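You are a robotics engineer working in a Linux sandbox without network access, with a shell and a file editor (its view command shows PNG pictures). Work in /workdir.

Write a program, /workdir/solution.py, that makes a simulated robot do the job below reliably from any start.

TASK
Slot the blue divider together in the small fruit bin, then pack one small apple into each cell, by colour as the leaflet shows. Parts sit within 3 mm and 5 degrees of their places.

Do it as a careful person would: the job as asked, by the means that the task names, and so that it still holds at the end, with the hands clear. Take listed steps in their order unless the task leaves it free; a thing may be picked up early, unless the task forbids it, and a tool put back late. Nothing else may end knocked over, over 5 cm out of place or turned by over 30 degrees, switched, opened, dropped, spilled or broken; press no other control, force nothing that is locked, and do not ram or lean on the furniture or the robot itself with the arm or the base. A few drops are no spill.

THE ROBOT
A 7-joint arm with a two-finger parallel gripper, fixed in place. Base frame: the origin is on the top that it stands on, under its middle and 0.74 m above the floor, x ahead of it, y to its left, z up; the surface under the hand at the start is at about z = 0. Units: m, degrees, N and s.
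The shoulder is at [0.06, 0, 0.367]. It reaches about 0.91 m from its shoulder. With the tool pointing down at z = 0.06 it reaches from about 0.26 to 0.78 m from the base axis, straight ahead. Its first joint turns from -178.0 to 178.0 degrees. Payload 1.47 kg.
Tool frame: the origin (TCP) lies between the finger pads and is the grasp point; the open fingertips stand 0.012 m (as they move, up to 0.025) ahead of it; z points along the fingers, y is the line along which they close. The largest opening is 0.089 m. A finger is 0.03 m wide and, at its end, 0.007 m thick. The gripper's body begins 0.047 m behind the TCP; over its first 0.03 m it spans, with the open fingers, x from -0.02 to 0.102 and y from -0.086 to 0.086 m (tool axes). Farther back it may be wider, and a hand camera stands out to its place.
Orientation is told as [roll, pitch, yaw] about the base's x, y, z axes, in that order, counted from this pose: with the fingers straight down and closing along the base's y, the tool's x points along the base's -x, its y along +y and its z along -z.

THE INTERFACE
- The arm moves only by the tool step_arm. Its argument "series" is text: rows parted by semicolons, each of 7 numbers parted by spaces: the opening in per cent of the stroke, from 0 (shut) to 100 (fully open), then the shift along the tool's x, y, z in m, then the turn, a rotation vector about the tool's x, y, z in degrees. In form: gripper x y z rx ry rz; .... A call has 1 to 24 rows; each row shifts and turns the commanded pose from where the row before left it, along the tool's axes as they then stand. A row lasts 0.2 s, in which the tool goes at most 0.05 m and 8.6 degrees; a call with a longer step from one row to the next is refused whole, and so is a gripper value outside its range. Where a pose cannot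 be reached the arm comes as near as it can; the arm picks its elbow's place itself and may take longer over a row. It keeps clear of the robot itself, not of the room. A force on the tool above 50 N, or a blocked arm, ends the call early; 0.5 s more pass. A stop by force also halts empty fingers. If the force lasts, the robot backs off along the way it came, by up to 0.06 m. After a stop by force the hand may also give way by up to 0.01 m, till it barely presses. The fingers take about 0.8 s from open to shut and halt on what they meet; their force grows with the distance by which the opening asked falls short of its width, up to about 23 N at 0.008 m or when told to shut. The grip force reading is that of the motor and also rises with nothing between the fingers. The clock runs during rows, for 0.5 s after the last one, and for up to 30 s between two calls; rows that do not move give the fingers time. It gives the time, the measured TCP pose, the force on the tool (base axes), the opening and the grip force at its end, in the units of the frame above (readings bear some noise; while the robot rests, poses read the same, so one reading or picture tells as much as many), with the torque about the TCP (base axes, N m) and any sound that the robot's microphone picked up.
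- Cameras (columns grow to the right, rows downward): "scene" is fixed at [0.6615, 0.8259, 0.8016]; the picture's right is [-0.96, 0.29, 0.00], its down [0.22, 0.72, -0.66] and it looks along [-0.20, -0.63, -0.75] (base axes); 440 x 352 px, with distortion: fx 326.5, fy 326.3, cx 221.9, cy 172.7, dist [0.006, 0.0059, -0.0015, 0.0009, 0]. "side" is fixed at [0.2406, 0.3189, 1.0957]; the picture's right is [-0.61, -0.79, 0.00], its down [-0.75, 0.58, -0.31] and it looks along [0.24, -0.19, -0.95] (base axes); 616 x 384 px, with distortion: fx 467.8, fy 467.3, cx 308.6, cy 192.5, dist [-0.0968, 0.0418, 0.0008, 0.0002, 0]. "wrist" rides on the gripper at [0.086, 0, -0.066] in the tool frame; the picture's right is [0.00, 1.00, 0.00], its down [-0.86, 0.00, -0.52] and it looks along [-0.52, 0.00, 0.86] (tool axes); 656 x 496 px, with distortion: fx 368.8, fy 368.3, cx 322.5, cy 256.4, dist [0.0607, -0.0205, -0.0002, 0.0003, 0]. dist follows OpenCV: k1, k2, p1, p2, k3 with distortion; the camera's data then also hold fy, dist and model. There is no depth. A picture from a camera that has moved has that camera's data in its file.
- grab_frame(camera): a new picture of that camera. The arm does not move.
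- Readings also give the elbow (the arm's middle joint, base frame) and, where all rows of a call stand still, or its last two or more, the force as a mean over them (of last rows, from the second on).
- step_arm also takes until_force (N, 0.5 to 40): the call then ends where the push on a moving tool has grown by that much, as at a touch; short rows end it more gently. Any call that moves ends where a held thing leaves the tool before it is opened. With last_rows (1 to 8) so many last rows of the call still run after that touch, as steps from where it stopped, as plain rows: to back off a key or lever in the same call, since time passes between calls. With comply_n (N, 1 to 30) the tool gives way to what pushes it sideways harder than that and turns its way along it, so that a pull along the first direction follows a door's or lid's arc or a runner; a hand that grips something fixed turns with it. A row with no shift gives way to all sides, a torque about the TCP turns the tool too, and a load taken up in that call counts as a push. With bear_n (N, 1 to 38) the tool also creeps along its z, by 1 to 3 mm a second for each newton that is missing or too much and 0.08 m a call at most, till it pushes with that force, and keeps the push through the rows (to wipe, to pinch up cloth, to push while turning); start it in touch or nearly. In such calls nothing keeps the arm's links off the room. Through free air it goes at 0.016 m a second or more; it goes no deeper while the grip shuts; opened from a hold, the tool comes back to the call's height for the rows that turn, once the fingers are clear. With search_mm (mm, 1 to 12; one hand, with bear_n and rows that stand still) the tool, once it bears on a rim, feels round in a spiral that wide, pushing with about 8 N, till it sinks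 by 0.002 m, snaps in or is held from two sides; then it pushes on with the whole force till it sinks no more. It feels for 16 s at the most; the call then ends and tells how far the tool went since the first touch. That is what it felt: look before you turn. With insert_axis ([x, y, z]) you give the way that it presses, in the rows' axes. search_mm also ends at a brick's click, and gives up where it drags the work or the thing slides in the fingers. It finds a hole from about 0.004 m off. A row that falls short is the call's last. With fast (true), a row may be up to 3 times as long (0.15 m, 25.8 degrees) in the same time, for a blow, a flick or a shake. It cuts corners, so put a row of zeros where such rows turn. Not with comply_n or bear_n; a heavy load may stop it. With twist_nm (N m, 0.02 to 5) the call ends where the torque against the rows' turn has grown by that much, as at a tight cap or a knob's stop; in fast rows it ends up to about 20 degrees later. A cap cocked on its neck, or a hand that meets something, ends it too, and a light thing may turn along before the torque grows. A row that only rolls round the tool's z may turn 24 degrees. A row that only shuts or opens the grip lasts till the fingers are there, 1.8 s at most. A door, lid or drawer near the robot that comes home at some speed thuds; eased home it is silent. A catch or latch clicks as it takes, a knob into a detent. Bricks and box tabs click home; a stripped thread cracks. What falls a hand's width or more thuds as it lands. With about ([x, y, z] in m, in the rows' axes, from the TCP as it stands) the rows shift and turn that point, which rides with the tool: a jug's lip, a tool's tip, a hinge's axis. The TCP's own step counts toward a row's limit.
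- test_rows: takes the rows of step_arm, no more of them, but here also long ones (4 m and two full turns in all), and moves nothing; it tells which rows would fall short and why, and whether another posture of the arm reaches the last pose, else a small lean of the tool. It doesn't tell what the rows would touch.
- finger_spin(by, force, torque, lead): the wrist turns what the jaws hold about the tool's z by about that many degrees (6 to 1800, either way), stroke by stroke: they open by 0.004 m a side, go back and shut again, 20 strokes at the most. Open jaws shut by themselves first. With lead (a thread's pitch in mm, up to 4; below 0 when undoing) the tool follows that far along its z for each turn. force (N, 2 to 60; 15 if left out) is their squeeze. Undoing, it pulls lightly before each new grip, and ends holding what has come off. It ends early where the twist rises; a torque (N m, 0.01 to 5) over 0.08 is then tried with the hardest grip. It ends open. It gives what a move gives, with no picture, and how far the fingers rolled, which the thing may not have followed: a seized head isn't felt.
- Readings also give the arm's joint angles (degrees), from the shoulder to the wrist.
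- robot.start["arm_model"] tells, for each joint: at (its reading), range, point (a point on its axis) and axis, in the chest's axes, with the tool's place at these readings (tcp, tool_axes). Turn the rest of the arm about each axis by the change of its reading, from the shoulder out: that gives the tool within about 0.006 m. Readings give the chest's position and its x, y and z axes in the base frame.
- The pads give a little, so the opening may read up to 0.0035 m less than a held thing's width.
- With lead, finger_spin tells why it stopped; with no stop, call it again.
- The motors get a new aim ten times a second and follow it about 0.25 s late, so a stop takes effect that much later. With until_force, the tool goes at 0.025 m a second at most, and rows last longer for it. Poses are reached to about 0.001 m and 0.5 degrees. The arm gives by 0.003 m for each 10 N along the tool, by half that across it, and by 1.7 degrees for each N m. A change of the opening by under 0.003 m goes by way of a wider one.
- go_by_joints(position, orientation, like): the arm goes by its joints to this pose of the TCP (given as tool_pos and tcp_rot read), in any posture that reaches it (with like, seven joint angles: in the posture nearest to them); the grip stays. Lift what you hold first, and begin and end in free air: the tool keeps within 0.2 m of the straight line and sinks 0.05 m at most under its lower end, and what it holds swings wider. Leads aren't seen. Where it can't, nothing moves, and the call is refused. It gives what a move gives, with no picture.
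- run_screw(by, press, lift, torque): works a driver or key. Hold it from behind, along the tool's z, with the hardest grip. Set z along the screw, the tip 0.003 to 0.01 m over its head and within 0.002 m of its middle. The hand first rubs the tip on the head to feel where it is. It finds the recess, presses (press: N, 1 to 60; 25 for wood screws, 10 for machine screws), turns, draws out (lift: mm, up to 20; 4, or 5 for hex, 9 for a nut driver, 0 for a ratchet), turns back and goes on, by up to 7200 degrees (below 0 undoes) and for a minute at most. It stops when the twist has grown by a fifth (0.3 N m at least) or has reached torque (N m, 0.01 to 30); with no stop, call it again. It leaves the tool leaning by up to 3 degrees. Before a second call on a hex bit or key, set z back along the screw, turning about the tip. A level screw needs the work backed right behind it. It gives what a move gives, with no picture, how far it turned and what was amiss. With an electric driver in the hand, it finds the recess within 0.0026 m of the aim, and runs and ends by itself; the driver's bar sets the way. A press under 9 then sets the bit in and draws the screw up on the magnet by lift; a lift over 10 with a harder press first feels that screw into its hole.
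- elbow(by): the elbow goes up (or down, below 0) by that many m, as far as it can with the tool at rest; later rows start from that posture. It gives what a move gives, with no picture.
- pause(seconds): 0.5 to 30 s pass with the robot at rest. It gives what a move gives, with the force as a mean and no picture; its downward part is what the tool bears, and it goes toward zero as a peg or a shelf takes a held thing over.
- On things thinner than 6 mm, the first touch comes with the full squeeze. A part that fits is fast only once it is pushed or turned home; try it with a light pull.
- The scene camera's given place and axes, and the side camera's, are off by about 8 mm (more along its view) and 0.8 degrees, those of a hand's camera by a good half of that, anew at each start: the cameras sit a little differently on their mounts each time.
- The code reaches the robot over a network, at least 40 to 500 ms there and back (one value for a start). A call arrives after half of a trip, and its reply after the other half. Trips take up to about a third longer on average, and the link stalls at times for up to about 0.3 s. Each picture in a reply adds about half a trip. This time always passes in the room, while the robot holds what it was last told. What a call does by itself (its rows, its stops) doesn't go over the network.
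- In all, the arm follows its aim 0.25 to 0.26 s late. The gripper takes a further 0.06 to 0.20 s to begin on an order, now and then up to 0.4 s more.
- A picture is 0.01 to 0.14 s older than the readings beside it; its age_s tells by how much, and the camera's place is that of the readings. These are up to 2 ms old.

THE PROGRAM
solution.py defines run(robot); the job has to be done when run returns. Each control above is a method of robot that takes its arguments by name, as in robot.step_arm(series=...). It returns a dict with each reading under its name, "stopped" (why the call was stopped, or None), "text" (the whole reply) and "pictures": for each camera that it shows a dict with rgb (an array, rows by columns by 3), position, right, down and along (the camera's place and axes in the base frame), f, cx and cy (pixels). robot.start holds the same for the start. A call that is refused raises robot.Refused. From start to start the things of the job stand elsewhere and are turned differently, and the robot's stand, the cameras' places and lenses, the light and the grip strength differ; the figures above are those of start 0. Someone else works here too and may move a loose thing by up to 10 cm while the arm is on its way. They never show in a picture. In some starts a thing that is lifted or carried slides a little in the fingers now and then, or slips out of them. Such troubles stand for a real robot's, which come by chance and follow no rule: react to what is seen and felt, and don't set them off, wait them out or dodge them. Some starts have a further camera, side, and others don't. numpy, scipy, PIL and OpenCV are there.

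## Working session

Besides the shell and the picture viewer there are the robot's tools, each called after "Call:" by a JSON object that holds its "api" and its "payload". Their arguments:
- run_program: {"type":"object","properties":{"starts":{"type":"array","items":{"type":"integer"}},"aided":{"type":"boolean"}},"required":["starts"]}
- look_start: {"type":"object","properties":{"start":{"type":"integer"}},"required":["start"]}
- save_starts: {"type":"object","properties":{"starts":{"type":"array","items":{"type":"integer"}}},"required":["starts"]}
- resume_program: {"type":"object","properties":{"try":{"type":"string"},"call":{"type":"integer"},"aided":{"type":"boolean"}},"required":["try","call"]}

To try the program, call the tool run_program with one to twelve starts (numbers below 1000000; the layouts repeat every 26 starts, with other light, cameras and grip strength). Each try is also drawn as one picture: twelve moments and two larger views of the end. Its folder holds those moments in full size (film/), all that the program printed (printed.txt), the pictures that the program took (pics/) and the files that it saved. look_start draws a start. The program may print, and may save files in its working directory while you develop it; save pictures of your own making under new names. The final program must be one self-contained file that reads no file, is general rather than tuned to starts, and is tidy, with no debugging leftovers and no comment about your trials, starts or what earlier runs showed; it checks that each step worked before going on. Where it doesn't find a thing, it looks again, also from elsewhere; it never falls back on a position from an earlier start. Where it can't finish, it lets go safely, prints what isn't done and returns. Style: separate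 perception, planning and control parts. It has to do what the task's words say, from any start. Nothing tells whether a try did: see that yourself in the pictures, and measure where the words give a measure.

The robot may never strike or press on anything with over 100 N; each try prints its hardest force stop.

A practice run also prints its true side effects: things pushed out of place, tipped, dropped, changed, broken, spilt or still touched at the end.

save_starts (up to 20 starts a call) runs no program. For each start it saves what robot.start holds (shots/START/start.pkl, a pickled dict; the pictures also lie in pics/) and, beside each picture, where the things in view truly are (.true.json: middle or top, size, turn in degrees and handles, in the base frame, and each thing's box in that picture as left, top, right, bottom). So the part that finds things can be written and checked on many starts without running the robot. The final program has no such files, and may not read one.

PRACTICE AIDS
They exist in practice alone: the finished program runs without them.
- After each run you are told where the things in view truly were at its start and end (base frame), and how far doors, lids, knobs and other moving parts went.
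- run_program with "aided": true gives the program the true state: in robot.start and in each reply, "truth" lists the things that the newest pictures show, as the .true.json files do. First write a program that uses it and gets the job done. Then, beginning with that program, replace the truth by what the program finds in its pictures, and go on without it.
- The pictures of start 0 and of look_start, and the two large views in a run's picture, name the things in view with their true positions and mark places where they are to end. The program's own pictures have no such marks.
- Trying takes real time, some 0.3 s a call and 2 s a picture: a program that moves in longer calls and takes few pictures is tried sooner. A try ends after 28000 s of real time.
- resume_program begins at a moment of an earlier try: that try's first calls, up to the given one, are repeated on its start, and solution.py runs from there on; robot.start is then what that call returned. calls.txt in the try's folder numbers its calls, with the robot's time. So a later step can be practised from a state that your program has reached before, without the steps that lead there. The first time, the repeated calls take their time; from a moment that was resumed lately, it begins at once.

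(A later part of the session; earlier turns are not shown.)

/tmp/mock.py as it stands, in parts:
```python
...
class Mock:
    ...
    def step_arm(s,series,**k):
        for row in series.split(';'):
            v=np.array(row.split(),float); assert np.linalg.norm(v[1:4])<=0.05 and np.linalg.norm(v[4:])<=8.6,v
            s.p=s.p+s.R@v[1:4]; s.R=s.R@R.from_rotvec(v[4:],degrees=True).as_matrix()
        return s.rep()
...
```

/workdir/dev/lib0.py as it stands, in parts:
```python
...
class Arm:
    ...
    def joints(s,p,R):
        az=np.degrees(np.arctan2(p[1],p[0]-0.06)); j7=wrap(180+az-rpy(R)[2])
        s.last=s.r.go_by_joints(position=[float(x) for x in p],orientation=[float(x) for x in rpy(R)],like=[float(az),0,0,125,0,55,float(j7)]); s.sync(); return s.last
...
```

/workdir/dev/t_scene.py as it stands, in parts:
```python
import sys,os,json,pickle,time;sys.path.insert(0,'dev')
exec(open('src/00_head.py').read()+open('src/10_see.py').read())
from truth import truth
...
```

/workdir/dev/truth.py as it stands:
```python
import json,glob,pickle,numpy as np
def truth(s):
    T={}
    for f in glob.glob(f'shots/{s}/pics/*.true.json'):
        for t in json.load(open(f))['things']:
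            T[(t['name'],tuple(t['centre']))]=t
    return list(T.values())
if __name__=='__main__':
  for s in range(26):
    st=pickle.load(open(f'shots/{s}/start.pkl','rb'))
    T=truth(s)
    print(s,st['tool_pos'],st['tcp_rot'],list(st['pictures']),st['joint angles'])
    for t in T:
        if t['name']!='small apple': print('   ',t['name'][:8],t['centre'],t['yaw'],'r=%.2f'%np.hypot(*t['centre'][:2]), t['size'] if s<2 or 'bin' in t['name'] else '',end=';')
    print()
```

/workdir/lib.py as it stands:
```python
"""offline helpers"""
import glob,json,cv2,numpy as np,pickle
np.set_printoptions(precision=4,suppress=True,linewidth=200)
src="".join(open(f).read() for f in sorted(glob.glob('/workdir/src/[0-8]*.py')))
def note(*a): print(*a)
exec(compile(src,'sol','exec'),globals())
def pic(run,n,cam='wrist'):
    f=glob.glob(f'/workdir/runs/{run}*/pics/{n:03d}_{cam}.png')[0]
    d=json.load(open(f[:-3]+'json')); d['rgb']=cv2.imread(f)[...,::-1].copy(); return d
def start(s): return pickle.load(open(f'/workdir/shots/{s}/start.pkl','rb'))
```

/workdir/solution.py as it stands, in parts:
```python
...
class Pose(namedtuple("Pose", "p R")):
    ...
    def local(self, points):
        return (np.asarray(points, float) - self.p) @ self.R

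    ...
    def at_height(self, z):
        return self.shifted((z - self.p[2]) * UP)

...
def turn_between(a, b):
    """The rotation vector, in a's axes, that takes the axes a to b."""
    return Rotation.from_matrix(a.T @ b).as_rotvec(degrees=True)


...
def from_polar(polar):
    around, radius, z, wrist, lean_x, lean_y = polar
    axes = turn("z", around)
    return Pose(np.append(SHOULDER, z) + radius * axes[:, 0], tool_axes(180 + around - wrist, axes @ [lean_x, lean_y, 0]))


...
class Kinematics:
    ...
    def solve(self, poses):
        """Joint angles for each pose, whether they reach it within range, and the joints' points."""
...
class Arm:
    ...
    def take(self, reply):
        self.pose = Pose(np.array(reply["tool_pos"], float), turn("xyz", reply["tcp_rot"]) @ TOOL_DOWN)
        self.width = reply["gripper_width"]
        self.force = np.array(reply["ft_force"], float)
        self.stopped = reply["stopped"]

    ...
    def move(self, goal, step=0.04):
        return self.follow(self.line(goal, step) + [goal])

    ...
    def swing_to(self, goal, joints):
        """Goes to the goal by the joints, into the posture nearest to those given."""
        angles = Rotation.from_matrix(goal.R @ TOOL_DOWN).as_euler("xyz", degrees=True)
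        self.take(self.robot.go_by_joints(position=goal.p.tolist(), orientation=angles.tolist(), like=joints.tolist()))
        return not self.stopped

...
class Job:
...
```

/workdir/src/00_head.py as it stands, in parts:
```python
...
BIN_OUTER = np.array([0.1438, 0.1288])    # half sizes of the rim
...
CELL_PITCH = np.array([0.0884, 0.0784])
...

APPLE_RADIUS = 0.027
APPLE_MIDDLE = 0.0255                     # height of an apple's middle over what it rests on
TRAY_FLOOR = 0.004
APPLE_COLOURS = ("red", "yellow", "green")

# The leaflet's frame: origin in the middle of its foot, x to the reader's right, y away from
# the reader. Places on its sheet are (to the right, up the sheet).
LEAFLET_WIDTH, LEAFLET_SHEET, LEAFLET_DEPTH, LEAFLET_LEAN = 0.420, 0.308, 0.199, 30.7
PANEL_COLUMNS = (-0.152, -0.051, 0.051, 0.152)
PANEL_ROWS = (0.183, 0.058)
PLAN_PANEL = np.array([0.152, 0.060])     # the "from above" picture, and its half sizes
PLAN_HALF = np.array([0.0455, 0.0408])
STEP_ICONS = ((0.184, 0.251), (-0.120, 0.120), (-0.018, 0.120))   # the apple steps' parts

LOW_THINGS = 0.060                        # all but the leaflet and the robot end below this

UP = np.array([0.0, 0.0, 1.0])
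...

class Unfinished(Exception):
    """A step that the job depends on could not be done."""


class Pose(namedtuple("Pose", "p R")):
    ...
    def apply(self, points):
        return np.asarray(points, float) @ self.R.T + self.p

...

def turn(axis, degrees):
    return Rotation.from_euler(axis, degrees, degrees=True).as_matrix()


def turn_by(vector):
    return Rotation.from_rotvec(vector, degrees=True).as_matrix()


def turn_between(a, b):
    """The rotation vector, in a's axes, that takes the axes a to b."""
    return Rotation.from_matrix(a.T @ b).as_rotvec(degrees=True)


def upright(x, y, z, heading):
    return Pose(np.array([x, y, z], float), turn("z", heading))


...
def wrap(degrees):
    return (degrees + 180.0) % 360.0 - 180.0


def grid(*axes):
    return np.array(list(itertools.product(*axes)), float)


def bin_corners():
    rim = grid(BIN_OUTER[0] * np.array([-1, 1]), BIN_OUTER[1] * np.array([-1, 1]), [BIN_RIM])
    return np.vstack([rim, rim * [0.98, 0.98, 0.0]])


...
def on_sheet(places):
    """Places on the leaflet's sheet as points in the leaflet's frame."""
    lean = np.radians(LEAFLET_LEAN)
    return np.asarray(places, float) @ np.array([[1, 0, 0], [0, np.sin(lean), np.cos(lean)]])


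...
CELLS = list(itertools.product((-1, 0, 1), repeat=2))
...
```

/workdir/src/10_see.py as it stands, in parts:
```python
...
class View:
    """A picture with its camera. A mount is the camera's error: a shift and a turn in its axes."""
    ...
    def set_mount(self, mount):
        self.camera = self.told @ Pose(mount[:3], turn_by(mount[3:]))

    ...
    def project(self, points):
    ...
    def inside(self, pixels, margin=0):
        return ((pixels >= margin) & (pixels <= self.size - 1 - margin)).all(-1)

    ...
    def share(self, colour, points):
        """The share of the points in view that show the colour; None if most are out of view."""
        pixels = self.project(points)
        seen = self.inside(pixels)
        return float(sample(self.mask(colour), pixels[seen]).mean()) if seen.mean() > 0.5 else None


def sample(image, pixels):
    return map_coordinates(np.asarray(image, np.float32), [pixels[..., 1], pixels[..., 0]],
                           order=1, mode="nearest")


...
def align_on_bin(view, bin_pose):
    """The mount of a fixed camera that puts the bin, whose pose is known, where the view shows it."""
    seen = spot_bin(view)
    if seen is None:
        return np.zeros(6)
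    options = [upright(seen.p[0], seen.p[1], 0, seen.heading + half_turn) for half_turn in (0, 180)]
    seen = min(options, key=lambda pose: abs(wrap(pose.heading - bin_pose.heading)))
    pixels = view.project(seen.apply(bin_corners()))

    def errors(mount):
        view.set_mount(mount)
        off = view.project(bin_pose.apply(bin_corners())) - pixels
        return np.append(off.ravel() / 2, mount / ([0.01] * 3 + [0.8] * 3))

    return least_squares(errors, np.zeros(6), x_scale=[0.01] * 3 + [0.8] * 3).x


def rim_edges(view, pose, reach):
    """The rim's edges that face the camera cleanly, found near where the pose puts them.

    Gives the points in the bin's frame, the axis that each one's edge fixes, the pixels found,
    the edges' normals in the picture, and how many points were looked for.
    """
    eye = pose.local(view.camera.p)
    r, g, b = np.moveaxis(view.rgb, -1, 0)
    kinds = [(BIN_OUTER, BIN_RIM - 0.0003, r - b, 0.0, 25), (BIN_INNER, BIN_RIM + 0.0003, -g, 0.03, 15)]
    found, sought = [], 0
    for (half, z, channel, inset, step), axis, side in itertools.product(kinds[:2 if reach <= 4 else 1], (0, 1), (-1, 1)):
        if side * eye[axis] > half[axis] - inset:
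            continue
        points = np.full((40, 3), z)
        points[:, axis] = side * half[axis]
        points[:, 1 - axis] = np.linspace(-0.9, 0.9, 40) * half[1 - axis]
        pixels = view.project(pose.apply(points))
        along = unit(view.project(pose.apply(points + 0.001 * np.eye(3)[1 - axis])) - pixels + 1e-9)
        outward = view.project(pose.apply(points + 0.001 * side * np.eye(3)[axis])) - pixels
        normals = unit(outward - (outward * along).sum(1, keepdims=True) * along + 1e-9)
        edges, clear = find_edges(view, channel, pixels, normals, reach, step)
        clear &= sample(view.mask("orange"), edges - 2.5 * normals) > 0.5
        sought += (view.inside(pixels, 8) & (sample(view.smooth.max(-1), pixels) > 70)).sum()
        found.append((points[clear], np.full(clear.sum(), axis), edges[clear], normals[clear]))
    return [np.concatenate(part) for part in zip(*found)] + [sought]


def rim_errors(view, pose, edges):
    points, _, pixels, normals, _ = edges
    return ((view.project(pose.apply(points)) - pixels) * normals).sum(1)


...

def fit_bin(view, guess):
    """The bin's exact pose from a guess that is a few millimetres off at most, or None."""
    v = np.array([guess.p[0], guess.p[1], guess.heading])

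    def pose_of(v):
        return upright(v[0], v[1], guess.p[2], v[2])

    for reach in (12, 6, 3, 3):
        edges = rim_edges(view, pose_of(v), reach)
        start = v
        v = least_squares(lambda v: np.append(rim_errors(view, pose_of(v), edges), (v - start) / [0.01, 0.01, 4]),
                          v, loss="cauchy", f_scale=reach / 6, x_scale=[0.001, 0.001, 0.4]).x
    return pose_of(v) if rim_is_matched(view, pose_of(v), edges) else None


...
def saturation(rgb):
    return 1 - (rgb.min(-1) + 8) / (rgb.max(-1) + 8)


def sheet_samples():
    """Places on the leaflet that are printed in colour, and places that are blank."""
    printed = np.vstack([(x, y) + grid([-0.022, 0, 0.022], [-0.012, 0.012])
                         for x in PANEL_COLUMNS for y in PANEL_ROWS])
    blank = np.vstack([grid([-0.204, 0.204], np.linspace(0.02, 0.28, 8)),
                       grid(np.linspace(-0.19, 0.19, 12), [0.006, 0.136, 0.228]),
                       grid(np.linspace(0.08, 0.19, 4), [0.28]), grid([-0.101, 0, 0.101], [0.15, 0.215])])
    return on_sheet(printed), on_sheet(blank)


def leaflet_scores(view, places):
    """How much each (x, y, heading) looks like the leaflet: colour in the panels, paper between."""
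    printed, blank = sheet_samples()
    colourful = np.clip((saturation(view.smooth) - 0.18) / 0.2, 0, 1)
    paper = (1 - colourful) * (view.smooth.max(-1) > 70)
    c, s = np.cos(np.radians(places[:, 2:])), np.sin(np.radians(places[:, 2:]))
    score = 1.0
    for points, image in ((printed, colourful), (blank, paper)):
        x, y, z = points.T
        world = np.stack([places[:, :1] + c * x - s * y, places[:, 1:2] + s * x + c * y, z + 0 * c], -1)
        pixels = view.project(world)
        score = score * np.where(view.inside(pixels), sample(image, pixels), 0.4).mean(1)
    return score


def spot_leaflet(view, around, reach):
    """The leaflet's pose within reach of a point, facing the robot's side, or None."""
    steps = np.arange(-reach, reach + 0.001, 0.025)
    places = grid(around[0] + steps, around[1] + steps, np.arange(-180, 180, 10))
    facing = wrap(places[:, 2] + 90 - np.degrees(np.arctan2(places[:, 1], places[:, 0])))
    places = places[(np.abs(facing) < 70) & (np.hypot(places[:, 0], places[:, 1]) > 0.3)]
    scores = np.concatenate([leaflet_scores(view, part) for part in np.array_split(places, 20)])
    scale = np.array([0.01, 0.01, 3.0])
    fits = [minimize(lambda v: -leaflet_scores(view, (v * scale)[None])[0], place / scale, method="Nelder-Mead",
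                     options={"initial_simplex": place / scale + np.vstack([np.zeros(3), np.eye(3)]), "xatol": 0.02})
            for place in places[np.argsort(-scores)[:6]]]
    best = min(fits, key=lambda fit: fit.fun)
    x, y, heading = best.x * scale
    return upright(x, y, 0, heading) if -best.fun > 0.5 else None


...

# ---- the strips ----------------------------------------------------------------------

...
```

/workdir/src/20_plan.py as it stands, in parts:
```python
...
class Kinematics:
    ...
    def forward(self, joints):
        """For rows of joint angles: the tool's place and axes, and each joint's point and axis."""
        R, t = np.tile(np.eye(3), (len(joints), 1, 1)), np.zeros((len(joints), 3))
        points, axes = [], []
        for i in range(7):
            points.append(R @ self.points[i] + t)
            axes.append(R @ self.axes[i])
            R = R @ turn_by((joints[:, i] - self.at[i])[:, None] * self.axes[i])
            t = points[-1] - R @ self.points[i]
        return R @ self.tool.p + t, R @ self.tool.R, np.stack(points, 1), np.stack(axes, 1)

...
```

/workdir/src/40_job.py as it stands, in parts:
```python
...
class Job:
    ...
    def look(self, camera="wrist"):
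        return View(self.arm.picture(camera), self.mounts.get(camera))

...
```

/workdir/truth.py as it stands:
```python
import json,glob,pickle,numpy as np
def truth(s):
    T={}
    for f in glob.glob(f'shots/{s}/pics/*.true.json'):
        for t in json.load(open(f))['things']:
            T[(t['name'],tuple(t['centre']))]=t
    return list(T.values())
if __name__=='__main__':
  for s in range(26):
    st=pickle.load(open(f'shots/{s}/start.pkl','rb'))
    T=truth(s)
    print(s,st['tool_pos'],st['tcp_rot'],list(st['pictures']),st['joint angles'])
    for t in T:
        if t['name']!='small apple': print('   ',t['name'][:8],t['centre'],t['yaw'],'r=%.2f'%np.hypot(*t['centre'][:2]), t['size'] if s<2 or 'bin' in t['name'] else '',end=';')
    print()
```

```bash
cd /workdir; cat runs/012*/log.txt
```

```text
swing          [ 0.1   0.47 -0.1 ] [-0.18 -0.13  0.3 ] [ 0.4  0.3 -0.4]
move           [-0.1   0.07  0.1 ] [-0.03  0.2  -0.3 ] [-0.2  0.1 -0.1]
zero           [ 0.1  -0.03  0.4 ] [-0.03  0.2  -0.3 ] [-0.5  0.   0.3]
zero           [ 0.   -0.03  0.3 ] [-0.03  0.2  -0.3 ] [ 0.6  0.5 -0.1]
zero           [ 0.1  -0.03  0.3 ] [-0.03  0.2  -0.3 ] [0.1 0.3 0.8]
pause          [ 0.   -0.03  0.3 ] [-0.03  0.2  -0.3 ] [-1.   0.5  0.4]
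again          [0.1  0.07 0.3 ] [0.3  0.05 0.1 ] [ 0.2 -0.5  0.8]
again          [ 0.1  -0.03  0.3 ] [0.3  0.05 0.1 ] [ 0.2  0.9 -0.2]
again          [ 0.1   0.17 -0.8 ] [-0.36 -0.27 -0.4 ] [0.3 0.  0.2]
again          [0.1  0.27 0.  ] [-0.25  0.26  0.1 ] [ 0.6  0.4 -0.6]
again long     [ 0.    0.27 -0.9 ] [0.3  0.05 0.1 ] [ 0.6 -0.6 -0.4]
again long     [-0.4  -0.73 -0.2 ] [ 0.17 -0.38  0.1 ] [ 0.4 -0.1  0.3]
again long     [0.1  0.07 0.9 ] [-0.25  0.26  0.1 ] [-0.6  0.2 -0.4]
x 0.5          [-0.5  0.   0. ] [0. 0. 0.] [-0.5  0.5 -0.5]
x 0.5          [ 0.3 -0.3 -0.2] [0.1  0.02 0.  ] [-0.2  0.4 -0.1]
x 1.0          [ 0.2 -0.1  0.9] [0. 0. 0.] [-0.6 -0.2 -0.2]
x 2.0          [0.1 0.5 0. ] [-0.1  -0.02 -0.  ] [-0.4 -0.5  0.2]
x -2.0         [-0.3 -0.6  0.2] [0. 0. 0.] [-0.2  0.6 -0.9]
x -1.0         [0.1 0.5 0. ] [0. 0. 0.] [-0.1 -0.7  0.7]
x -0.5         [ 0.5  0.  -0.1] [0. 0. 0.] [-0.1 -1.   0.1]
feel           [-0.2  -0.03 -1.3 ] [ 0.12 -0.08 -0.2 ] [-0.9 -0.1 -0.3]
feel           [-0.1  -0.23 -0.  ] [ 0.1   0.02 -0.2 ] [-0.1  0.4  0.8]
feel           [-0.1  -0.53 -0.5 ] [ 0.12 -0.08  0.2 ] [ 0.5 -0.2 -0.6]
up             [-0.4   0.07  0.4 ] [ 0.12 -0.08  0.3 ] [ 1.  -0.7  0.3]
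up             [0.3  0.37 0.5 ] [-0.3  -0.05 -0.1 ] [-0.3 -0.2  0.2]
up             [-0.7  -0.43  0.9 ] [-0.3  -0.05 -0.1 ] [ 0.4 -0.2 -0.4]
F 0.5 False    [ 0.1  1.  -0.4] [ 0.08  0.12 -0.  ] [-0.2 -0.3  0.6]
F 0.8 False    [ 0.4  0.  -0.1] [0. 0. 0.] [-0.1  0.7  0.5]
F 1.2 False    [-1.  -0.2  0. ] [0. 0. 0.] [0.6 0.3 0. ]
F 2.0 False    [ 0.4 -0.2  0.4] [0. 0. 0.] [-0.8  0.6 -1. ]
[-0.2, -0.4, -0.4] [0.01, -0.01, 0.01]
[-0.5, 1.0, 0.7] [0.01, -0.01, 0.02]
[-0.4, -0.6, 0.7] [0.01, -0.01, -0.04]
swing          [-0.36  0.06  0.6 ] [0.  0.  0.3] [0.3 0.7 0.1]
move           [-0.46 -0.04 -0.4 ] [ 0.03  0.09 -0.4 ] [-0.1 -0.2 -0.5]
zero           [-0.36 -0.04 -0.1 ] [ 0.   0.  -0.4] [ 1.1  0.6 -0.1]
zero           [-0.36 -0.04 -0.1 ] [ 0.   0.  -0.4] [0.4 0.  0.3]
zero           [-0.36 -0.04 -0.1 ] [ 0.   0.  -0.4] [0.2 0.4 0.6]
pause          [-0.36 -0.04 -0.1 ] [ 0.   0.  -0.4] [0.6 0.2 0.2]
again          [ 0.54 -0.14 -1.3 ] [0.03 0.09 0.1 ] [-0.6 -0.1 -0.6]
again          [ 0.24 -0.04  1.2 ] [0.  0.  0.1] [-0.5 -1.3  0.5]
again          [ 0.04 -0.24 -0.4 ] [0.03 0.09 0.1 ] [ 0.6 -0.3  0.4]
again          [ 0.14 -0.24 -0.3 ] [0.  0.  0.1] [-0.7  0.2 -0.3]
again long     [ 0.04 -0.24 -0.3 ] [ 0.   0.  -0.4] [-0.3  0.7 -1.1]
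again long     [-0.36  1.26 -0.1 ] [0.03 0.09 0.1 ] [-1.   0.  -0.4]
again long     [-0.16 -0.34 -0.3 ] [-0.14 -0.38  0.1 ] [0.1 0.1 0. ]
x 0.5          [ 0.5 -0.2 -0.1] [0. 0. 0.] [ 0.5  0.2 -0.1]
x 0.5          [-0.5  0.   0. ] [0. 0. 0.] [-0.1 -0.6  0.4]
x 1.0          [ 0.6 -0.4  0.5] [0. 0. 0.] [-1.   0.4 -1.5]
x 2.0          [-0.7  0.8  0. ] [0. 0. 0.] [ 0.8 -0.2 -0.1]
x -2.0         [0.3 0.4 0.1] [-0.03 -0.09 -0.  ] [ 0.9  1.3 -0.2]
x -1.0         [-0.1 -0.6  0.2] [0.03 0.09 0.  ] [-0.1 -0.7  0.3]
x -0.5         [0.5 0.1 0.1] [0. 0. 0.] [-0.1  0.1 -0.2]
feel           [-0.66  0.16  0.3 ] [-0.06  0.13  0.1 ] [-0.8 -0.1  0.3]
feel           [ 0.44 -0.94  0.2 ] [-0.06  0.13  0.1 ] [-0.4  0.3  0. ]
feel           [-0.16  0.86 -1.  ] [0.03 0.09 0.1 ] [ 0.   1.4 -0.2]
up             [ 1.24 -0.74  1.1 ] [ 0.   0.  -0.4] [ 0.4  0.8 -0.1]
up             [-1.56 -0.14 -0.4 ] [0.  0.  0.1] [-0.1 -0.3  0. ]
up             [ 1.14  1.16 -1.5 ] [0.  0.  0.1] [-0.3 -0.3  0.4]
F 0.5 False    [-0.8 -0.3  2.3] [0. 0. 0.] [-0.6  0.  -0.1]
F 0.8 False    [ 0.5 -0.5 -0.2] [0. 0. 0.] [0.  0.3 1.1]
F 1.2 False    [-0.3 -0.3 -0.5] [0. 0. 0.] [-0.3 -0.5  0.4]
F 2.0 False    [0.6 0.  0.8] [0. 0. 0.] [-0.2 -0.5  0. ]
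[0.0, -0.1, -0.2] [-0.01, -0.04, -0.01]
[0.2, 0.3, 0.7] [0.0, 0.02, -0.03]
[0.1, -0.7, -0.4] [0.03, 0.01, -0.02]
time: 127.3
tool_pos: [0.5043, 0.0782, 0.253]
tcp_rot: [0.0, 0.0, -109.9]
ft_force: [0.1, -0.7, -0.4]
mean force: [0.16, -0.04, 0.06]
torque: [0.03, 0.01, -0.02]
gripper_width: 0.0888
grip_force: 0.1
joint angles: [7.9, 1.8, 2.1, 127.7, -0.1, 50.4, -60.1]
elbow: [0.1203, 0.0135, 0.6585]
chest position: [0.0001, -0.0, 0.3671]
chest axes: [[1.0, 0.0, 0.0], [0.0, 1.0, 0.0], [0.0, 0.0, 1.0]] dict_keys(['stopped', 'text', 'time', 'tool_pos', 'tcp_rot', 'ft_force', 'mean force', 'torque', 'gripper_width', 'grip_force', 'joint angles', 'elbow', 'chest position', 'chest axes', 'pictures'])
```

```bash
cd /workdir && cat > dev/e5.py <<'EOF'

def run(robot):
    np.set_printoptions(precision=2, suppress=True, linewidth=200)
    f = open("log.txt", "w")
    job = Job(robot); arm = job.arm
    arm.move(arm.pose.at_height(0.36))
    top = from_polar([10, 0.42, 0.33, -53, 0, 0])
    arm.swing_to(top, job.planner.kinematics.solve([top])[0][0])
    def go(series, **k):
        r = robot.step_arm(series=series, **k); arm.take(r)
        print("%-34s" % series[:34], np.array(r["tool_pos"]) * 1000, r["tcp_rot"], ref.local(arm.pose.p) * 1000, turn_between(ref.R, arm.pose.R), r["joint angles"], file=f, flush=True)
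    for row, n in (("0.0002 0 0 0 0 0", 12), ("0.0007 0 0 0 0 0", 8), ("0 0 0 0 0 0.1", 8), ("0 0 0 0 0 0.35", 6), ("0 0 0 0.35 0 0", 6), ("0 0 0.0033 0 0 0", 6)):
        ref = arm.pose
        for k in range(n): go("100 " + row)
    ref = arm.pose
    for k in range(3): go(";".join(["100 0.0002 0 0 0 0 0.1"] * 12))
    f.close()
EOF
cat src/[0-8]*.py dev/e5.py > solution.py
```

```text
(no output)
```

Call:
{"api": "run_program", "payload": {"starts": [0], "aided": true}}

```text
start 0: the program ran to its end; ended at 61 s after 51 calls; force stops 0; side effects: none; picture: runs/013_start0/film.png
truly, at the start (base frame, m): small fruit bin middle [0.56, 0.144, 0.028], turned -45.0 degrees; long divider strip middle [0.739, 0.461, 0.03], turned -53.0 degrees; short divider strip middle [0.696, 0.428, 0.03], turned -53.0 degrees; long divider strip middle [0.653, 0.395, 0.03], turned -53.0 degrees; short divider strip middle [0.61, 0.363, 0.03], turned -53.0 degrees; small apple middle [0.25, -0.051, 0.03], turned 71.0 degrees; small apple middle [0.226, -0.128, 0.029], turned 138.0 degrees; small apple middle [0.201, -0.203, 0.029], turned -155.0 degrees; small apple middle [0.327, -0.076, 0.029], turned -88.0 degrees; small apple middle [0.301, -0.152, 0.03], turned -21.0 degrees; small apple middle [0.275, -0.229, 0.029], turned 46.0 degrees; small apple middle [0.402, -0.103, 0.03], turned 113.0 degrees; small apple middle [0.378, -0.179, 0.029], turned -180.0 degrees; small apple middle [0.352, -0.254, 0.03], turned -113.0 degrees; apple tray middle [0.301, -0.153, 0.007], turned -109.0 degrees; packing leaflet middle [0.696, -0.165, 0.133], turned -137.0 degrees
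truly, at the end (base frame, m): small fruit bin middle [0.56, 0.144, 0.028], turned -45.0 degrees; long divider strip middle [0.739, 0.461, 0.03], turned -53.0 degrees; short divider strip middle [0.696, 0.428, 0.03], turned -53.0 degrees; long divider strip middle [0.653, 0.395, 0.03], turned -53.0 degrees; short divider strip middle [0.61, 0.363, 0.03], turned -53.0 degrees; small apple middle [0.25, -0.051, 0.03], turned 71.0 degrees; small apple middle [0.226, -0.128, 0.029], turned 138.0 degrees; small apple middle [0.201, -0.203, 0.029], turned -155.0 degrees; small apple middle [0.327, -0.076, 0.029], turned -88.0 degrees; small apple middle [0.301, -0.152, 0.03], turned -21.0 degrees; small apple middle [0.275, -0.229, 0.029], turned 46.0 degrees; small apple middle [0.402, -0.103, 0.03], turned 113.0 degrees; small apple middle [0.378, -0.179, 0.029], turned -180.0 degrees; small apple middle [0.352, -0.254, 0.03], turned -113.0 degrees; packing leaflet middle [0.696, -0.165, 0.133], turned -137.0 degrees; apple tray middle [0.301, -0.153, 0.007], turned -109.0 degrees
```

```bash
cd /workdir; cat runs/013*/log.txt
```

```text
100 0.0002 0 0 0 0 0               [473.7  72.8 329.8] [0.1, 0.1, -117.1] [-0.18  0.09 -0.  ] [-0.  -0.   0.1] [7.9, -9.5, 1.9, 126.8, 0.4, 62.6, -53.2]
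100 0.0002 0 0 0 0 0               [473.7  72.8 329.8] [0.0, 0.1, -117.1] [-0.18  0.09 -0.  ] [ 0.1 -0.   0.1] [7.9, -9.5, 1.9, 126.8, 0.4, 62.6, -53.2]
100 0.0002 0 0 0 0 0               [473.9  73.7 329.6] [0.0, 0.1, -117.1] [ 0.71 -0.14  0.2 ] [ 0.1 -0.   0.1] [8.0, -9.4, 2.0, 126.7, 0.4, 62.6, -53.1]
100 0.0002 0 0 0 0 0               [473.9  73.6 329.6] [0.0, 0.1, -117.1] [ 0.63 -0.09  0.2 ] [ 0.1 -0.   0.1] [8.0, -9.4, 2.0, 126.7, 0.4, 62.6, -53.1]
100 0.0002 0 0 0 0 0               [473.9  73.6 329.6] [0.0, 0.1, -117.1] [ 0.63 -0.09  0.2 ] [ 0.1 -0.   0.1] [8.0, -9.4, 2.0, 126.7, 0.4, 62.6, -53.1]
100 0.0002 0 0 0 0 0               [473.9  73.6 329.6] [0.0, 0.1, -117.1] [ 0.63 -0.09  0.2 ] [ 0.1 -0.   0.1] [8.0, -9.4, 2.0, 126.7, 0.4, 62.6, -53.1]
100 0.0002 0 0 0 0 0               [475.2  74.8 329.7] [0.0, 0.1, -117.1] [2.28 0.52 0.1 ] [ 0.1 -0.   0.1] [8.0, -9.1, 2.1, 126.4, 0.4, 62.6, -53.1]
100 0.0002 0 0 0 0 0               [475.1  74.7 329.7] [0.1, 0.1, -117.1] [2.15 0.48 0.1 ] [-0.  -0.   0.1] [8.0, -9.1, 2.0, 126.4, 0.4, 62.6, -53.1]
100 0.0002 0 0 0 0 0               [475.   74.6 328.5] [0.0, 0.1, -117.1] [2.01 0.43 1.3 ] [ 0.1 -0.   0.1] [8.0, -9.1, 2.0, 126.5, 0.4, 62.4, -53.1]
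100 0.0002 0 0 0 0 0               [474.2  74.9 329.8] [0.1, 0.1, -117.1] [ 1.92 -0.42  0.  ] [-0.  -0.   0.1] [8.0, -9.3, 2.1, 126.6, 0.4, 62.6, -53.0]
100 0.0002 0 0 0 0 0               [474.2  74.9 329.5] [0.0, 0.1, -117.1] [ 1.92 -0.42  0.3 ] [ 0.1 -0.   0.1] [8.0, -9.3, 2.1, 126.6, 0.4, 62.6, -53.0]
100 0.0002 0 0 0 0 0               [475.4  75.3 329.4] [0.0, 0.1, -117.1] [2.82 0.47 0.41] [ 0.1 -0.   0.1] [8.1, -9.0, 2.1, 126.3, 0.4, 62.6, -53.0]
100 0.0007 0 0 0 0 0               [474.9  75.  329.5] [0.0, 0.1, -117.1] [-0.49 -0.31 -0.1 ] [0. 0. 0.] [8.0, -9.1, 2.1, 126.4, 0.4, 62.6, -53.0]
100 0.0007 0 0 0 0 0               [475.4  76.4 330.5] [0.0, 0.1, -117.1] [ 0.98 -0.5  -1.1 ] [0. 0. 0.] [8.1, -9.0, 2.2, 126.2, 0.4, 62.8, -52.8]
100 0.0007 0 0 0 0 0               [475.8  77.3 330.5] [0.0, 0.1, -117.1] [ 1.96 -0.56 -1.1 ] [0. 0. 0.] [8.2, -8.9, 2.2, 126.1, 0.4, 62.8, -52.7]
100 0.0007 0 0 0 0 0               [475.8  77.2 330.5] [0.0, 0.1, -117.1] [ 1.88 -0.51 -1.1 ] [0. 0. 0.] [8.2, -8.9, 2.2, 126.1, 0.4, 62.8, -52.7]
100 0.0007 0 0 0 0 0               [476.3  78.2 330.4] [0.0, 0.1, -117.1] [ 2.99 -0.52 -0.99] [0. 0. 0.] [8.2, -8.8, 2.3, 126.0, 0.4, 62.8, -52.6]
100 0.0007 0 0 0 0 0               [476.3  79.2 330.7] [0.1, 0.1, -117.1] [ 3.88 -0.98 -1.29] [-0.1 -0.   0. ] [8.3, -8.8, 2.4, 125.9, 0.4, 62.8, -52.5]
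100 0.0007 0 0 0 0 0               [476.7  80.1 330.4] [0.0, 0.1, -117.1] [ 4.87 -1.03 -0.99] [0. 0. 0.] [8.3, -8.7, 2.5, 125.8, 0.4, 62.8, -52.4]
100 0.0007 0 0 0 0 0               [476.7  80.  330.4] [0.0, 0.1, -117.1] [ 4.78 -0.98 -0.99] [0. 0. 0.] [8.3, -8.7, 2.4, 125.8, 0.4, 62.8, -52.4]
100 0 0 0 0 0 0.1                  [476.7  80.  330.4] [0.0, 0.1, -117.1] [0. 0. 0.] [0. 0. 0.] [8.3, -8.7, 2.4, 125.8, 0.4, 62.8, -52.4]
100 0 0 0 0 0 0.1                  [477.6  79.8 330.3] [0.0, 0.1, -117.1] [0.23 0.89 0.1 ] [0. 0. 0.] [8.3, -8.5, 2.4, 125.6, 0.4, 62.8, -52.5]
100 0 0 0 0 0 0.1                  [477.6  79.8 330.3] [0.1, 0.1, -117.1] [0.23 0.89 0.1 ] [-0.1 -0.   0. ] [8.3, -8.5, 2.4, 125.6, 0.4, 62.8, -52.4]
100 0 0 0 0 0 0.1                  [477.6  79.9 330.3] [0.0, 0.1, -117.1] [0.32 0.85 0.1 ] [0. 0. 0.] [8.3, -8.5, 2.4, 125.6, 0.4, 62.8, -52.4]
100 0 0 0 0 0 0.1                  [477.5  79.9 330.3] [0.0, 0.1, -117.6] [0.28 0.76 0.1 ] [-0.   0.   0.5] [8.2, -8.5, 2.4, 125.6, 0.4, 62.7, -51.9]
100 0 0 0 0 0 0.1                  [477.5  79.9 330.3] [0.0, 0.1, -117.6] [0.28 0.76 0.1 ] [-0.   0.   0.5] [8.2, -8.5, 2.4, 125.6, 0.4, 62.7, -52.0]
100 0 0 0 0 0 0.1                  [477.6  79.9 330.3] [0.0, 0.1, -117.6] [0.32 0.85 0.1 ] [-0.   0.   0.5] [8.2, -8.5, 2.4, 125.6, 0.4, 62.7, -52.0]
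100 0 0 0 0 0 0.1                  [477.6  79.8 330.3] [0.0, 0.1, -117.6] [0.23 0.89 0.1 ] [-0.   0.   0.5] [8.2, -8.5, 2.4, 125.6, 0.4, 62.7, -52.0]
100 0 0 0 0 0 0.35                 [477.6  79.7 329.4] [0.0, 0.1, -118.1] [-0.09  0.05  0.9 ] [-0.  -0.   0.5] [8.2, -8.4, 2.5, 125.8, 0.4, 62.6, -51.5]
100 0 0 0 0 0 0.35                 [477.7  79.7 329.4] [0.0, 0.1, -118.6] [-0.04  0.13  0.9 ] [-0. -0.  1.] [8.2, -8.4, 2.5, 125.8, 0.4, 62.6, -51.0]
100 0 0 0 0 0 0.35                 [477.9  80.9 329.2] [0.0, 0.1, -118.6] [ 1.11 -0.24  1.1 ] [-0. -0.  1.] [8.2, -8.3, 2.6, 125.7, 0.5, 62.6, -50.8]
100 0 0 0 0 0 0.35                 [477.7  79.7 330.2] [0.1, 0.1, -119.1] [-0.04  0.13  0.1 ] [-0.1 -0.   1.5] [8.1, -8.5, 2.5, 125.7, 0.5, 62.7, -50.4]
100 0 0 0 0 0 0.35                 [476.8  80.3 330.2] [0.1, 0.1, -119.6] [ 0.07 -0.94  0.1 ] [-0.1 -0.   2. ] [8.1, -8.6, 2.6, 125.8, 0.5, 62.7, -49.9]
100 0 0 0 0 0 0.35                 [476.9  80.1 329.1] [0.1, 0.1, -119.6] [-0.06 -0.76  1.2 ] [-0.1 -0.   2. ] [8.1, -8.6, 2.6, 126.0, 0.5, 62.5, -49.9]
100 0 0 0 0.35 0 0                 [477.7  80.  329.8] [-0.3, 0.0, -119.9] [ 0.31  0.75 -0.7 ] [ 0.4 -0.1  0.3] [8.1, -8.2, 2.5, 125.4, 0.6, 63.0, -49.8]
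100 0 0 0 0.35 0 0                 [476.7  80.4 329.8] [-0.8, -0.1, -119.9] [ 0.16 -0.32 -0.7 ] [ 0.9 -0.2  0.3] [8.1, -8.1, 2.5, 125.2, 0.9, 63.5, -49.9]
100 0 0 0 0.35 0 0                 [476.8  80.4 329.8] [-0.8, -0.1, -119.9] [ 0.21 -0.23 -0.7 ] [ 0.9 -0.2  0.3] [8.1, -8.0, 2.5, 125.2, 0.9, 63.5, -49.9]
100 0 0 0 0.35 0 0                 [477.7  80.1 329.6] [-1.3, -0.2, -119.9] [ 0.4  0.7 -0.5] [ 1.4 -0.3  0.3] [8.0, -7.5, 2.4, 124.5, 1.1, 64.1, -50.2]
100 0 0 0 0.35 0 0                 [476.8  80.2 329.6] [-1.8, 0.2, -119.9] [ 0.04 -0.14 -0.5 ] [1.9 0.1 0.3] [8.0, -7.5, 2.1, 124.5, 1.8, 64.3, -50.8]
100 0 0 0 0.35 0 0                 [476.8  80.3 329.5] [-1.9, 0.2, -119.9] [ 0.13 -0.19 -0.4 ] [2.  0.1 0.3] [8.0, -7.5, 2.1, 124.5, 1.8, 64.3, -50.8]
100 0 0 0.0033 0 0 0               [477.7  79.7 326.2] [-1.9, 0.1, -119.9] [-0.08  1.19  3.26] [ 0.  -0.1  0. ] [8.0, -7.2, 2.1, 124.7, 1.8, 63.9, -50.8]
100 0 0 0.0033 0 0 0               [477.4  79.8 322.7] [-1.9, 0.2, -119.9] [-0.16  0.99  6.77] [0. 0. 0.] [8.0, -7.1, 2.1, 125.2, 1.8, 63.2, -50.8]
100 0 0 0.0033 0 0 0               [476.8  80.2 319.5] [-1.9, 0.2, -119.9] [-0.12  0.38  9.99] [0. 0. 0.] [8.0, -7.0, 2.2, 125.7, 1.8, 62.7, -50.8]
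100 0 0 0.0033 0 0 0               [476.1  80.8 316.4] [-1.9, 0.2, -119.9] [ 0.04 -0.42 13.12] [0. 0. 0.] [8.0, -7.0, 2.2, 126.2, 1.8, 62.1, -50.7]
100 0 0 0.0033 0 0 0               [475.9  80.6 313.2] [-1.9, 0.2, -119.9] [-0.25 -0.39 16.32] [0. 0. 0.] [8.0, -6.8, 2.2, 126.5, 1.8, 61.6, -50.7]
100 0 0 0.0033 0 0 0               [476.1  80.5 310.1] [-1.9, 0.2, -119.9] [-0.24 -0.06 19.41] [0. 0. 0.] [8.0, -6.6, 2.2, 126.8, 1.8, 61.1, -50.8]
100 0.0002 0 0 0 0 0.1;100 0.0002  [477.6  82.2 310.3] [-2.3, 0.1, -120.9] [ 2.22  0.45 -0.21] [ 0.4  -0.06  1.  ] [8.0, -6.0, 2.3, 126.0, 2.1, 61.7, -49.8]
100 0.0002 0 0 0 0 0.1;100 0.0002  [478.3  84.2 310.3] [-2.3, 0.1, -122.4] [ 4.3   0.06 -0.19] [ 0.39 -0.01  2.5 ] [8.1, -5.8, 2.4, 125.9, 2.1, 61.6, -48.1]
100 0.0002 0 0 0 0 0.1;100 0.0002  [480.7  86.1 310. ] [-2.3, 0.1, -123.4] [7.15 1.2  0.09] [0.39 0.03 3.5 ] [8.1, -5.2, 2.6, 125.4, 2.2, 61.5, -46.9]
```

```bash
cd /workdir && cp -r src /tmp/src_v1 && python3 - <<'EOF'
s=open('src/00_head.py').read()
a=s.index('APPLE_RADIUS = '); b=s.index('LOW_THINGS')
s=s[:a]+'''APPLE_RADIUS = 0.027
APPLE_MIDDLE = 0.0255                     # height of an apple's middle over what it rests on
APPLE_BULGE = 0.0045                      # it is widest this far above its middle
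TRAY_FLOOR = 0.004
APPLE_COLOURS = ("red", "yellow", "green")

# The leaflet's frame: origin in the middle of its foot, x to the reader's right, y away from
# the reader. Places on its sheet are (to the right, up the sheet).
LEAFLET_WIDTH, LEAFLET_SHEET, LEAFLET_DEPTH, LEAFLET_LEAN = 0.420, 0.308, 0.199, 30.7
SKETCHES = [(x, 0.196) for x in (-0.1505, -0.05, 0.05, 0.1505)] + [(-0.1505, 0.065), (0.05, 0.077)]
SKETCH_SIDES = np.array([[0.032, -0.0112], [0.0135, 0.025]])     # half sides of a sketched bin
CLOSE_UP, CLOSE_UP_HALF = np.array([-0.05, 0.0645]), np.array([0.049, 0.049])
PLAN, PLAN_HALF = np.array([0.151, 0.071]), np.array([0.045, 0.040])   # the picture "from above"
STEP_ICONS = ((0.187, 0.2635), (-0.115, 0.132), (-0.0145, 0.132))      # the apple steps' parts

'''+s[b:]
s=s.replace('''class Unfinished(Exception):
    """A step that the job depends on could not be done."""
''','''class Setback(Exception):
    """A step did not work out; it may be tried again after a new look."""


class Unfinished(Exception):
    """A step that the job depends on could not be done."""
''')
a=s.index('def turn(axis'); b=s.index('def turn_between')
s=s[:a]+'''def turn_by(vector):
    return cv2.Rodrigues(np.radians(np.asarray(vector, float)))[0]


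def turn(axis, degrees):
    return turn_by(degrees * np.eye(3)["xyz".index(axis)])


'''+s[b:]
s=s.replace('''def grid(*axes):''','''def level_distance(a, b):
    return float(np.linalg.norm((a - b)[:2]))


def turned_like(pose, other):
    """The pose, or the same turned half round, whichever heads more like the other."""
    return pose @ upright(0, 0, 0, 180 * (abs(wrap(pose.heading - other.heading)) > 90))


def grid(*axes):''')
open('src/00_head.py','w').write(s)

s=open('src/10_see.py').read()
s=s.replace('''    options = [upright(seen.p[0], seen.p[1], 0, seen.heading + half_turn) for half_turn in (0, 180)]
    seen = min(options, key=lambda pose: abs(wrap(pose.heading - bin_pose.heading)))
    pixels = view.project(seen.apply(bin_corners()))''','''    pixels = view.project(turned_like(seen, bin_pose).apply(bin_corners()))''')
s=s.replace('''    found, sought = [], 0
''','''    found, sought, lit = [], 0, view.smooth[..., 0] > 70
''').replace("(sample(view.smooth.max(-1), pixels) > 70)","(sample(lit, pixels) > 0.5)")
s=s.replace('''def fit_bin(view, guess):''','''def bin_is_there(view, pose):
    """Whether what the view shows of the rim is where the pose puts it."""
    edges = rim_edges(view, pose, 4)
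    good = np.abs(rim_errors(view, pose, edges)) < 2.5
    return good.sum() >= max(12, 0.3 * edges[4])


def fit_bin(view, guess):''')
a=s.index('def sheet_samples'); b=s.index('# ---- the strips')
s=s[:a]+'''def sheet_samples():
    """Points of the leaflet that are printed in colour, and points close by them that are blank."""
    square = np.array([place for place in grid(*[[-1, -0.5, 0, 0.5, 1]] * 2) if np.abs(place).max() == 1])
    pictures = ([(middle, SKETCH_SIDES) for middle in SKETCHES]
                + [(CLOSE_UP, np.diag(CLOSE_UP_HALF)), (PLAN, np.diag(PLAN_HALF))])
    printed = np.vstack([middle + size * square @ sides for middle, sides in pictures for size in (0.45, 0.88)])
    near = np.vstack([middle + 1.14 * square @ sides for middle, sides in pictures])
    margins = np.vstack([grid([-0.204, 0.204], np.linspace(0.02, 0.29, 10)),
                         grid(np.linspace(-0.19, 0.19, 14), [0.146, 0.243]), grid(np.linspace(0.08, 0.19, 5), [0.29])])
    return on_sheet(printed), on_sheet(np.vstack([near, margins]))


class LeafletMatch:
    """How much places (x, y, heading) look like the leaflet: colour in its pictures, paper between."""

    def __init__(self, view):
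        self.view = view
        colourful = np.clip((saturation(view.smooth) - 0.18) / 0.2, 0, 1)
        paper = (1 - colourful) * (view.smooth.max(-1) > 70)
        self.parts = list(zip(sheet_samples(), (colourful, paper)))

    def scores(self, places, every=1):
        c, s = np.cos(np.radians(places[:, 2:])), np.sin(np.radians(places[:, 2:]))
        score = 1.0
        for points, image in self.parts:
            x, y, z = points[::every].T
            world = np.stack([places[:, :1] + c * x - s * y, places[:, 1:2] + s * x + c * y, z + 0 * c], -1)
            pixels = self.view.project(world)
            score = score * np.where(self.view.inside(pixels), sample(image, pixels), 0.4).mean(1)
        return score


def spot_leaflet(view, around, reach):
    """The leaflet's pose within reach of a point, facing the robot's side, or None."""
    match = LeafletMatch(view)
    steps = np.arange(-reach, reach + 0.001, 0.025)
    places = grid(around[0] + steps, around[1] + steps, np.arange(-180, 180, 10))
    facing = wrap(places[:, 2] + 90 - np.degrees(np.arctan2(places[:, 1], places[:, 0])))
    places = places[(np.abs(facing) < 70) & (np.hypot(places[:, 0], places[:, 1]) > 0.3)]
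    if len(places) == 0:
        return None
    scores = np.concatenate([match.scores(part, 5) for part in np.array_split(places, 1 + len(places) // 1000)])
    scale = np.array([0.01, 0.01, 3.0])
    fits = [minimize(lambda v: -match.scores((v * scale)[None])[0], place / scale, method="Nelder-Mead",
                     options={"initial_simplex": place / scale + np.vstack([np.zeros(3), np.eye(3)]), "xatol": 0.02})
            for place in places[np.argsort(-scores)[:8]]]
    best = min(fits, key=lambda fit: fit.fun)
    x, y, heading = best.x * scale
    return upright(x, y, 0, heading) if -best.fun > 0.45 else None


def sheet_colour(view, leaflet, place, radius):
    """The apple colour that is printed at a place on the leaflet, or None."""
    points = leaflet.apply(on_sheet(place + radius * grid(*[np.linspace(-0.7, 0.7, 5)] * 2)))
    shares = {colour: view.share(colour, points) or 0.0 for colour in APPLE_COLOURS}
    colour = max(shares, key=shares.get)
    return colour if shares[colour] > 0.5 else None


def read_leaflet(view, leaflet):
    """The colour for each (column, row) of the picture "from above" and the colours' order; or None."""
    pitch = CELL_PITCH * PLAN_HALF / BIN_OUTER
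    plan = {cell: sheet_colour(view, leaflet, PLAN + pitch * cell, 0.005) for cell in CELLS}
    if None in plan.values():
        return None
    icons = [sheet_colour(view, leaflet, np.array(place), 0.007) for place in STEP_ICONS]
    return plan, list(dict.fromkeys([colour for colour in icons if colour] + list(APPLE_COLOURS)))


def behind_leaflet(view, leaflet, point):
    """Whether the leaflet's sheet is what the view shows in the point's direction."""
    right, up = on_sheet(np.eye(2))
    axes = np.array([right, up, np.cross(right, up)])
    eye, end = leaflet.local([view.camera.p, point]) @ axes.T
    if eye[2] * end[2] >= 0:
        return False
    x, y, _ = eye + (end - eye) * eye[2] / (eye[2] - end[2])
    return abs(x) < LEAFLET_WIDTH / 2 and 0 < y < LEAFLET_SHEET


'''+s[b:]
open('src/10_see.py','w').write(s)
s=open('src/20_plan.py').read()
s=s.replace("R = R @ turn_by((joints[:, i] - self.at[i])[:, None] * self.axes[i])","R = R @ Rotation.from_rotvec(np.radians(joints[:, i:i + 1] - self.at[i]) * self.axes[i]).as_matrix()")
open('src/20_plan.py','w').write(s)
EOF
cat > /tmp/l3.py <<'EOF'
import sys; sys.path.insert(0,'/workdir')
from lib import *
from truth import truth
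import time
REF=pickle.load(open('dev/ref.pkl','rb'))
for s,T in ((2,(0.61,-0.123,-90.6)),(41,(0.821,-0.049,-135.6)),(59,(0.365,0.607,-0.6))):
    L=pickle.load(open(f'runs/011_start{s}/log.pkl','rb'))
    for m in (REF[s][4:],None):
        v=[View(l[1],m) for l in L if l[0]=='leaflet'][0]
        lf=upright(T[0],T[1],0,T[2])@upright(0,-0.1025,0,0)
        t=time.time(); f=spot_leaflet(v,lf.p+0.03,0.1); r=read_leaflet(v,f)
        print(s,lf.local(f.p),round(f.heading-lf.heading,2),round(time.time()-t,2),LeafletMatch(v).scores(np.array([[*f.p[:2],f.heading]])),r and (''.join(c[0] for c in r[0].values()),r[1]))
for s in list(range(26))+list(range(1000,1020)):
    st=start(s); T=truth(s); v=View(st['pictures']['scene'])
    b=[t for t in T if 'bin' in t['name']][0]; bp=upright(*b['centre'][:2],0,b['yaw'])
    v.set_mount(align_on_bin(v,bp))
    t0=time.time(); f=spot_leaflet(v,bp.p,0.45); dt=time.time()-t0
    l=[t for t in T if 'leaf' in t['name']]
    if f is None: print(s,'NONE',l and l[0]['centre']); continue
    print(s,'%.1fs'%dt,LeafletMatch(v).scores(np.array([[*f.p[:2],f.heading]])), (f.local(l[0]['centre'])[:2]-[0,0.1025],round(wrap(f.heading-l[0]['yaw']))) if l else ('?',bp.local(f.p)))
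EOF
python3 /tmp/l3.py
```

```text
2 [-0.0002 -0.0013  0.    ] 0.18 0.2 [0.8616] ('ryrygyryr', ['red', 'yellow', 'green'])
2 [ 0.0043 -0.0014  0.    ] 1.34 0.2 [0.8297] ('ryrygyryr', ['red', 'yellow', 'green'])
41 [-0.0007  0.0002  0.    ] -0.31 0.2 [0.8684] ('ryrygyryr', ['red', 'yellow', 'green'])
41 [0.0096 0.0033 0.    ] 0.02 0.18 [0.8098] ('ryrygyryr', ['red', 'yellow', 'green'])
59 [-0.0013  0.0006  0.    ] -0.46 0.2 [0.8699] ('ryrygyryr', ['red', 'yellow', 'green'])
59 [-0.002  -0.0029  0.    ] -1.23 0.18 [0.8702] ('ryrygyryr', ['red', 'yellow', 'green'])
0 0.3s [0.6224] (array([0.0032, 0.0033]), 0)
1 0.3s [0.7033] (array([0.0062, 0.0009]), 0)
2 0.3s [0.6922] (array([0.0003, 0.0042]), 0)
3 0.3s [0.4596] ('?', array([0.0488, 0.1837, 0.    ]))
4 0.3s [0.615] (array([0.0044, 0.004 ]), 0)
5 0.3s [0.6919] ('?', array([-0.0111,  0.2134,  0.    ]))
6 0.2s [0.5507] (array([ 0.0046, -0.0031]), 1)
7 0.3s [0.4848] (array([-0.0015, -0.002 ]), 0)
8 0.3s [0.6148] (array([0.0064, 0.0055]), 0)
9 0.3s [0.6204] ('?', array([-0.1998,  0.0276,  0.    ]))
10 0.3s [0.7207] (array([-0.0061, -0.0031]), 0)
11 0.3s [0.6237] ('?', array([0.0171, 0.1798, 0.    ]))
12 0.3s [0.6185] (array([ 0.0058, -0.0073]), 1)
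13 0.3s [0.7257] (array([0.0098, 0.0008]), 1)
14 0.3s [0.6793] (array([ 0.0004, -0.007 ]), -1)
15 0.3s [0.4571] ('?', array([-0.0515,  0.1853,  0.    ]))
16 0.3s [0.5147] (array([-0.0001,  0.0011]), 1)
17 0.3s [0.7505] (array([-0.0033,  0.0018]), 0)
18 0.3s [0.6441] ('?', array([0.0182, 0.1833, 0.    ]))
19 0.3s [0.6702] (array([-0.0036, -0.0059]), 0)
20 0.3s [0.5515] ('?', array([0.0745, 0.1977, 0.    ]))
21 0.3s [0.6048] ('?', array([-0.0011,  0.2199,  0.    ]))
22 0.3s [0.6122] (array([ 0.0037, -0.0085]), 0)
23 0.3s [0.566] (array([-0.0006, -0.0041]), 0)
24 0.3s [0.6727] ('?', array([0.1948, 0.1307, 0.    ]))
25 0.3s [0.6625] (array([-0.0004,  0.0005]), 0)
1000 NONE []
1001 0.3s [0.5743] (array([ 0.0012, -0.0097]), 0)
1002 0.3s [0.6389] (array([0.0056, 0.0014]), 0)
1003 0.3s [0.5737] ('?', array([-0.0535,  0.1876,  0.    ]))
1004 NONE [0.517, -0.595, 0.133]
1005 0.3s [0.7353] (array([-0.0028,  0.0019]), 0)
1006 0.3s [0.5448] (array([-0.0059,  0.0062]), -2)
1007 0.3s [0.6288] ('?', array([-0.0686,  0.1873,  0.    ]))
1008 0.3s [0.6447] (array([0.0041, 0.0022]), 1)
1009 0.3s [0.5739] ('?', array([-0.0059,  0.2114,  0.    ]))
1010 0.3s [0.6878] (array([ 0.0027, -0.0071]), 0)
1011 0.3s [0.5161] (array([ 0.0003, -0.0016]), 0)
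1012 0.3s [0.5618] ('?', array([0.1862, 0.1234, 0.    ]))
1013 0.3s [0.7374] (array([-0.0032,  0.0033]), 0)
1014 0.3s [0.6089] (array([-0.0018, -0.005 ]), 0)
1015 0.3s [0.5794] ('?', array([ 0.0781, -0.2342,  0.    ]))
1016 0.3s [0.4651] ('?', array([ 0.0343, -0.1879,  0.    ]))
1017 0.3s [0.6898] (array([-0.0029, -0.0003]), -1)
1018 0.3s [0.6527] (array([0.0069, 0.0016]), 1)
1019 0.3s [0.5505] (array([-0.001 ,  0.0019]), 1)
```

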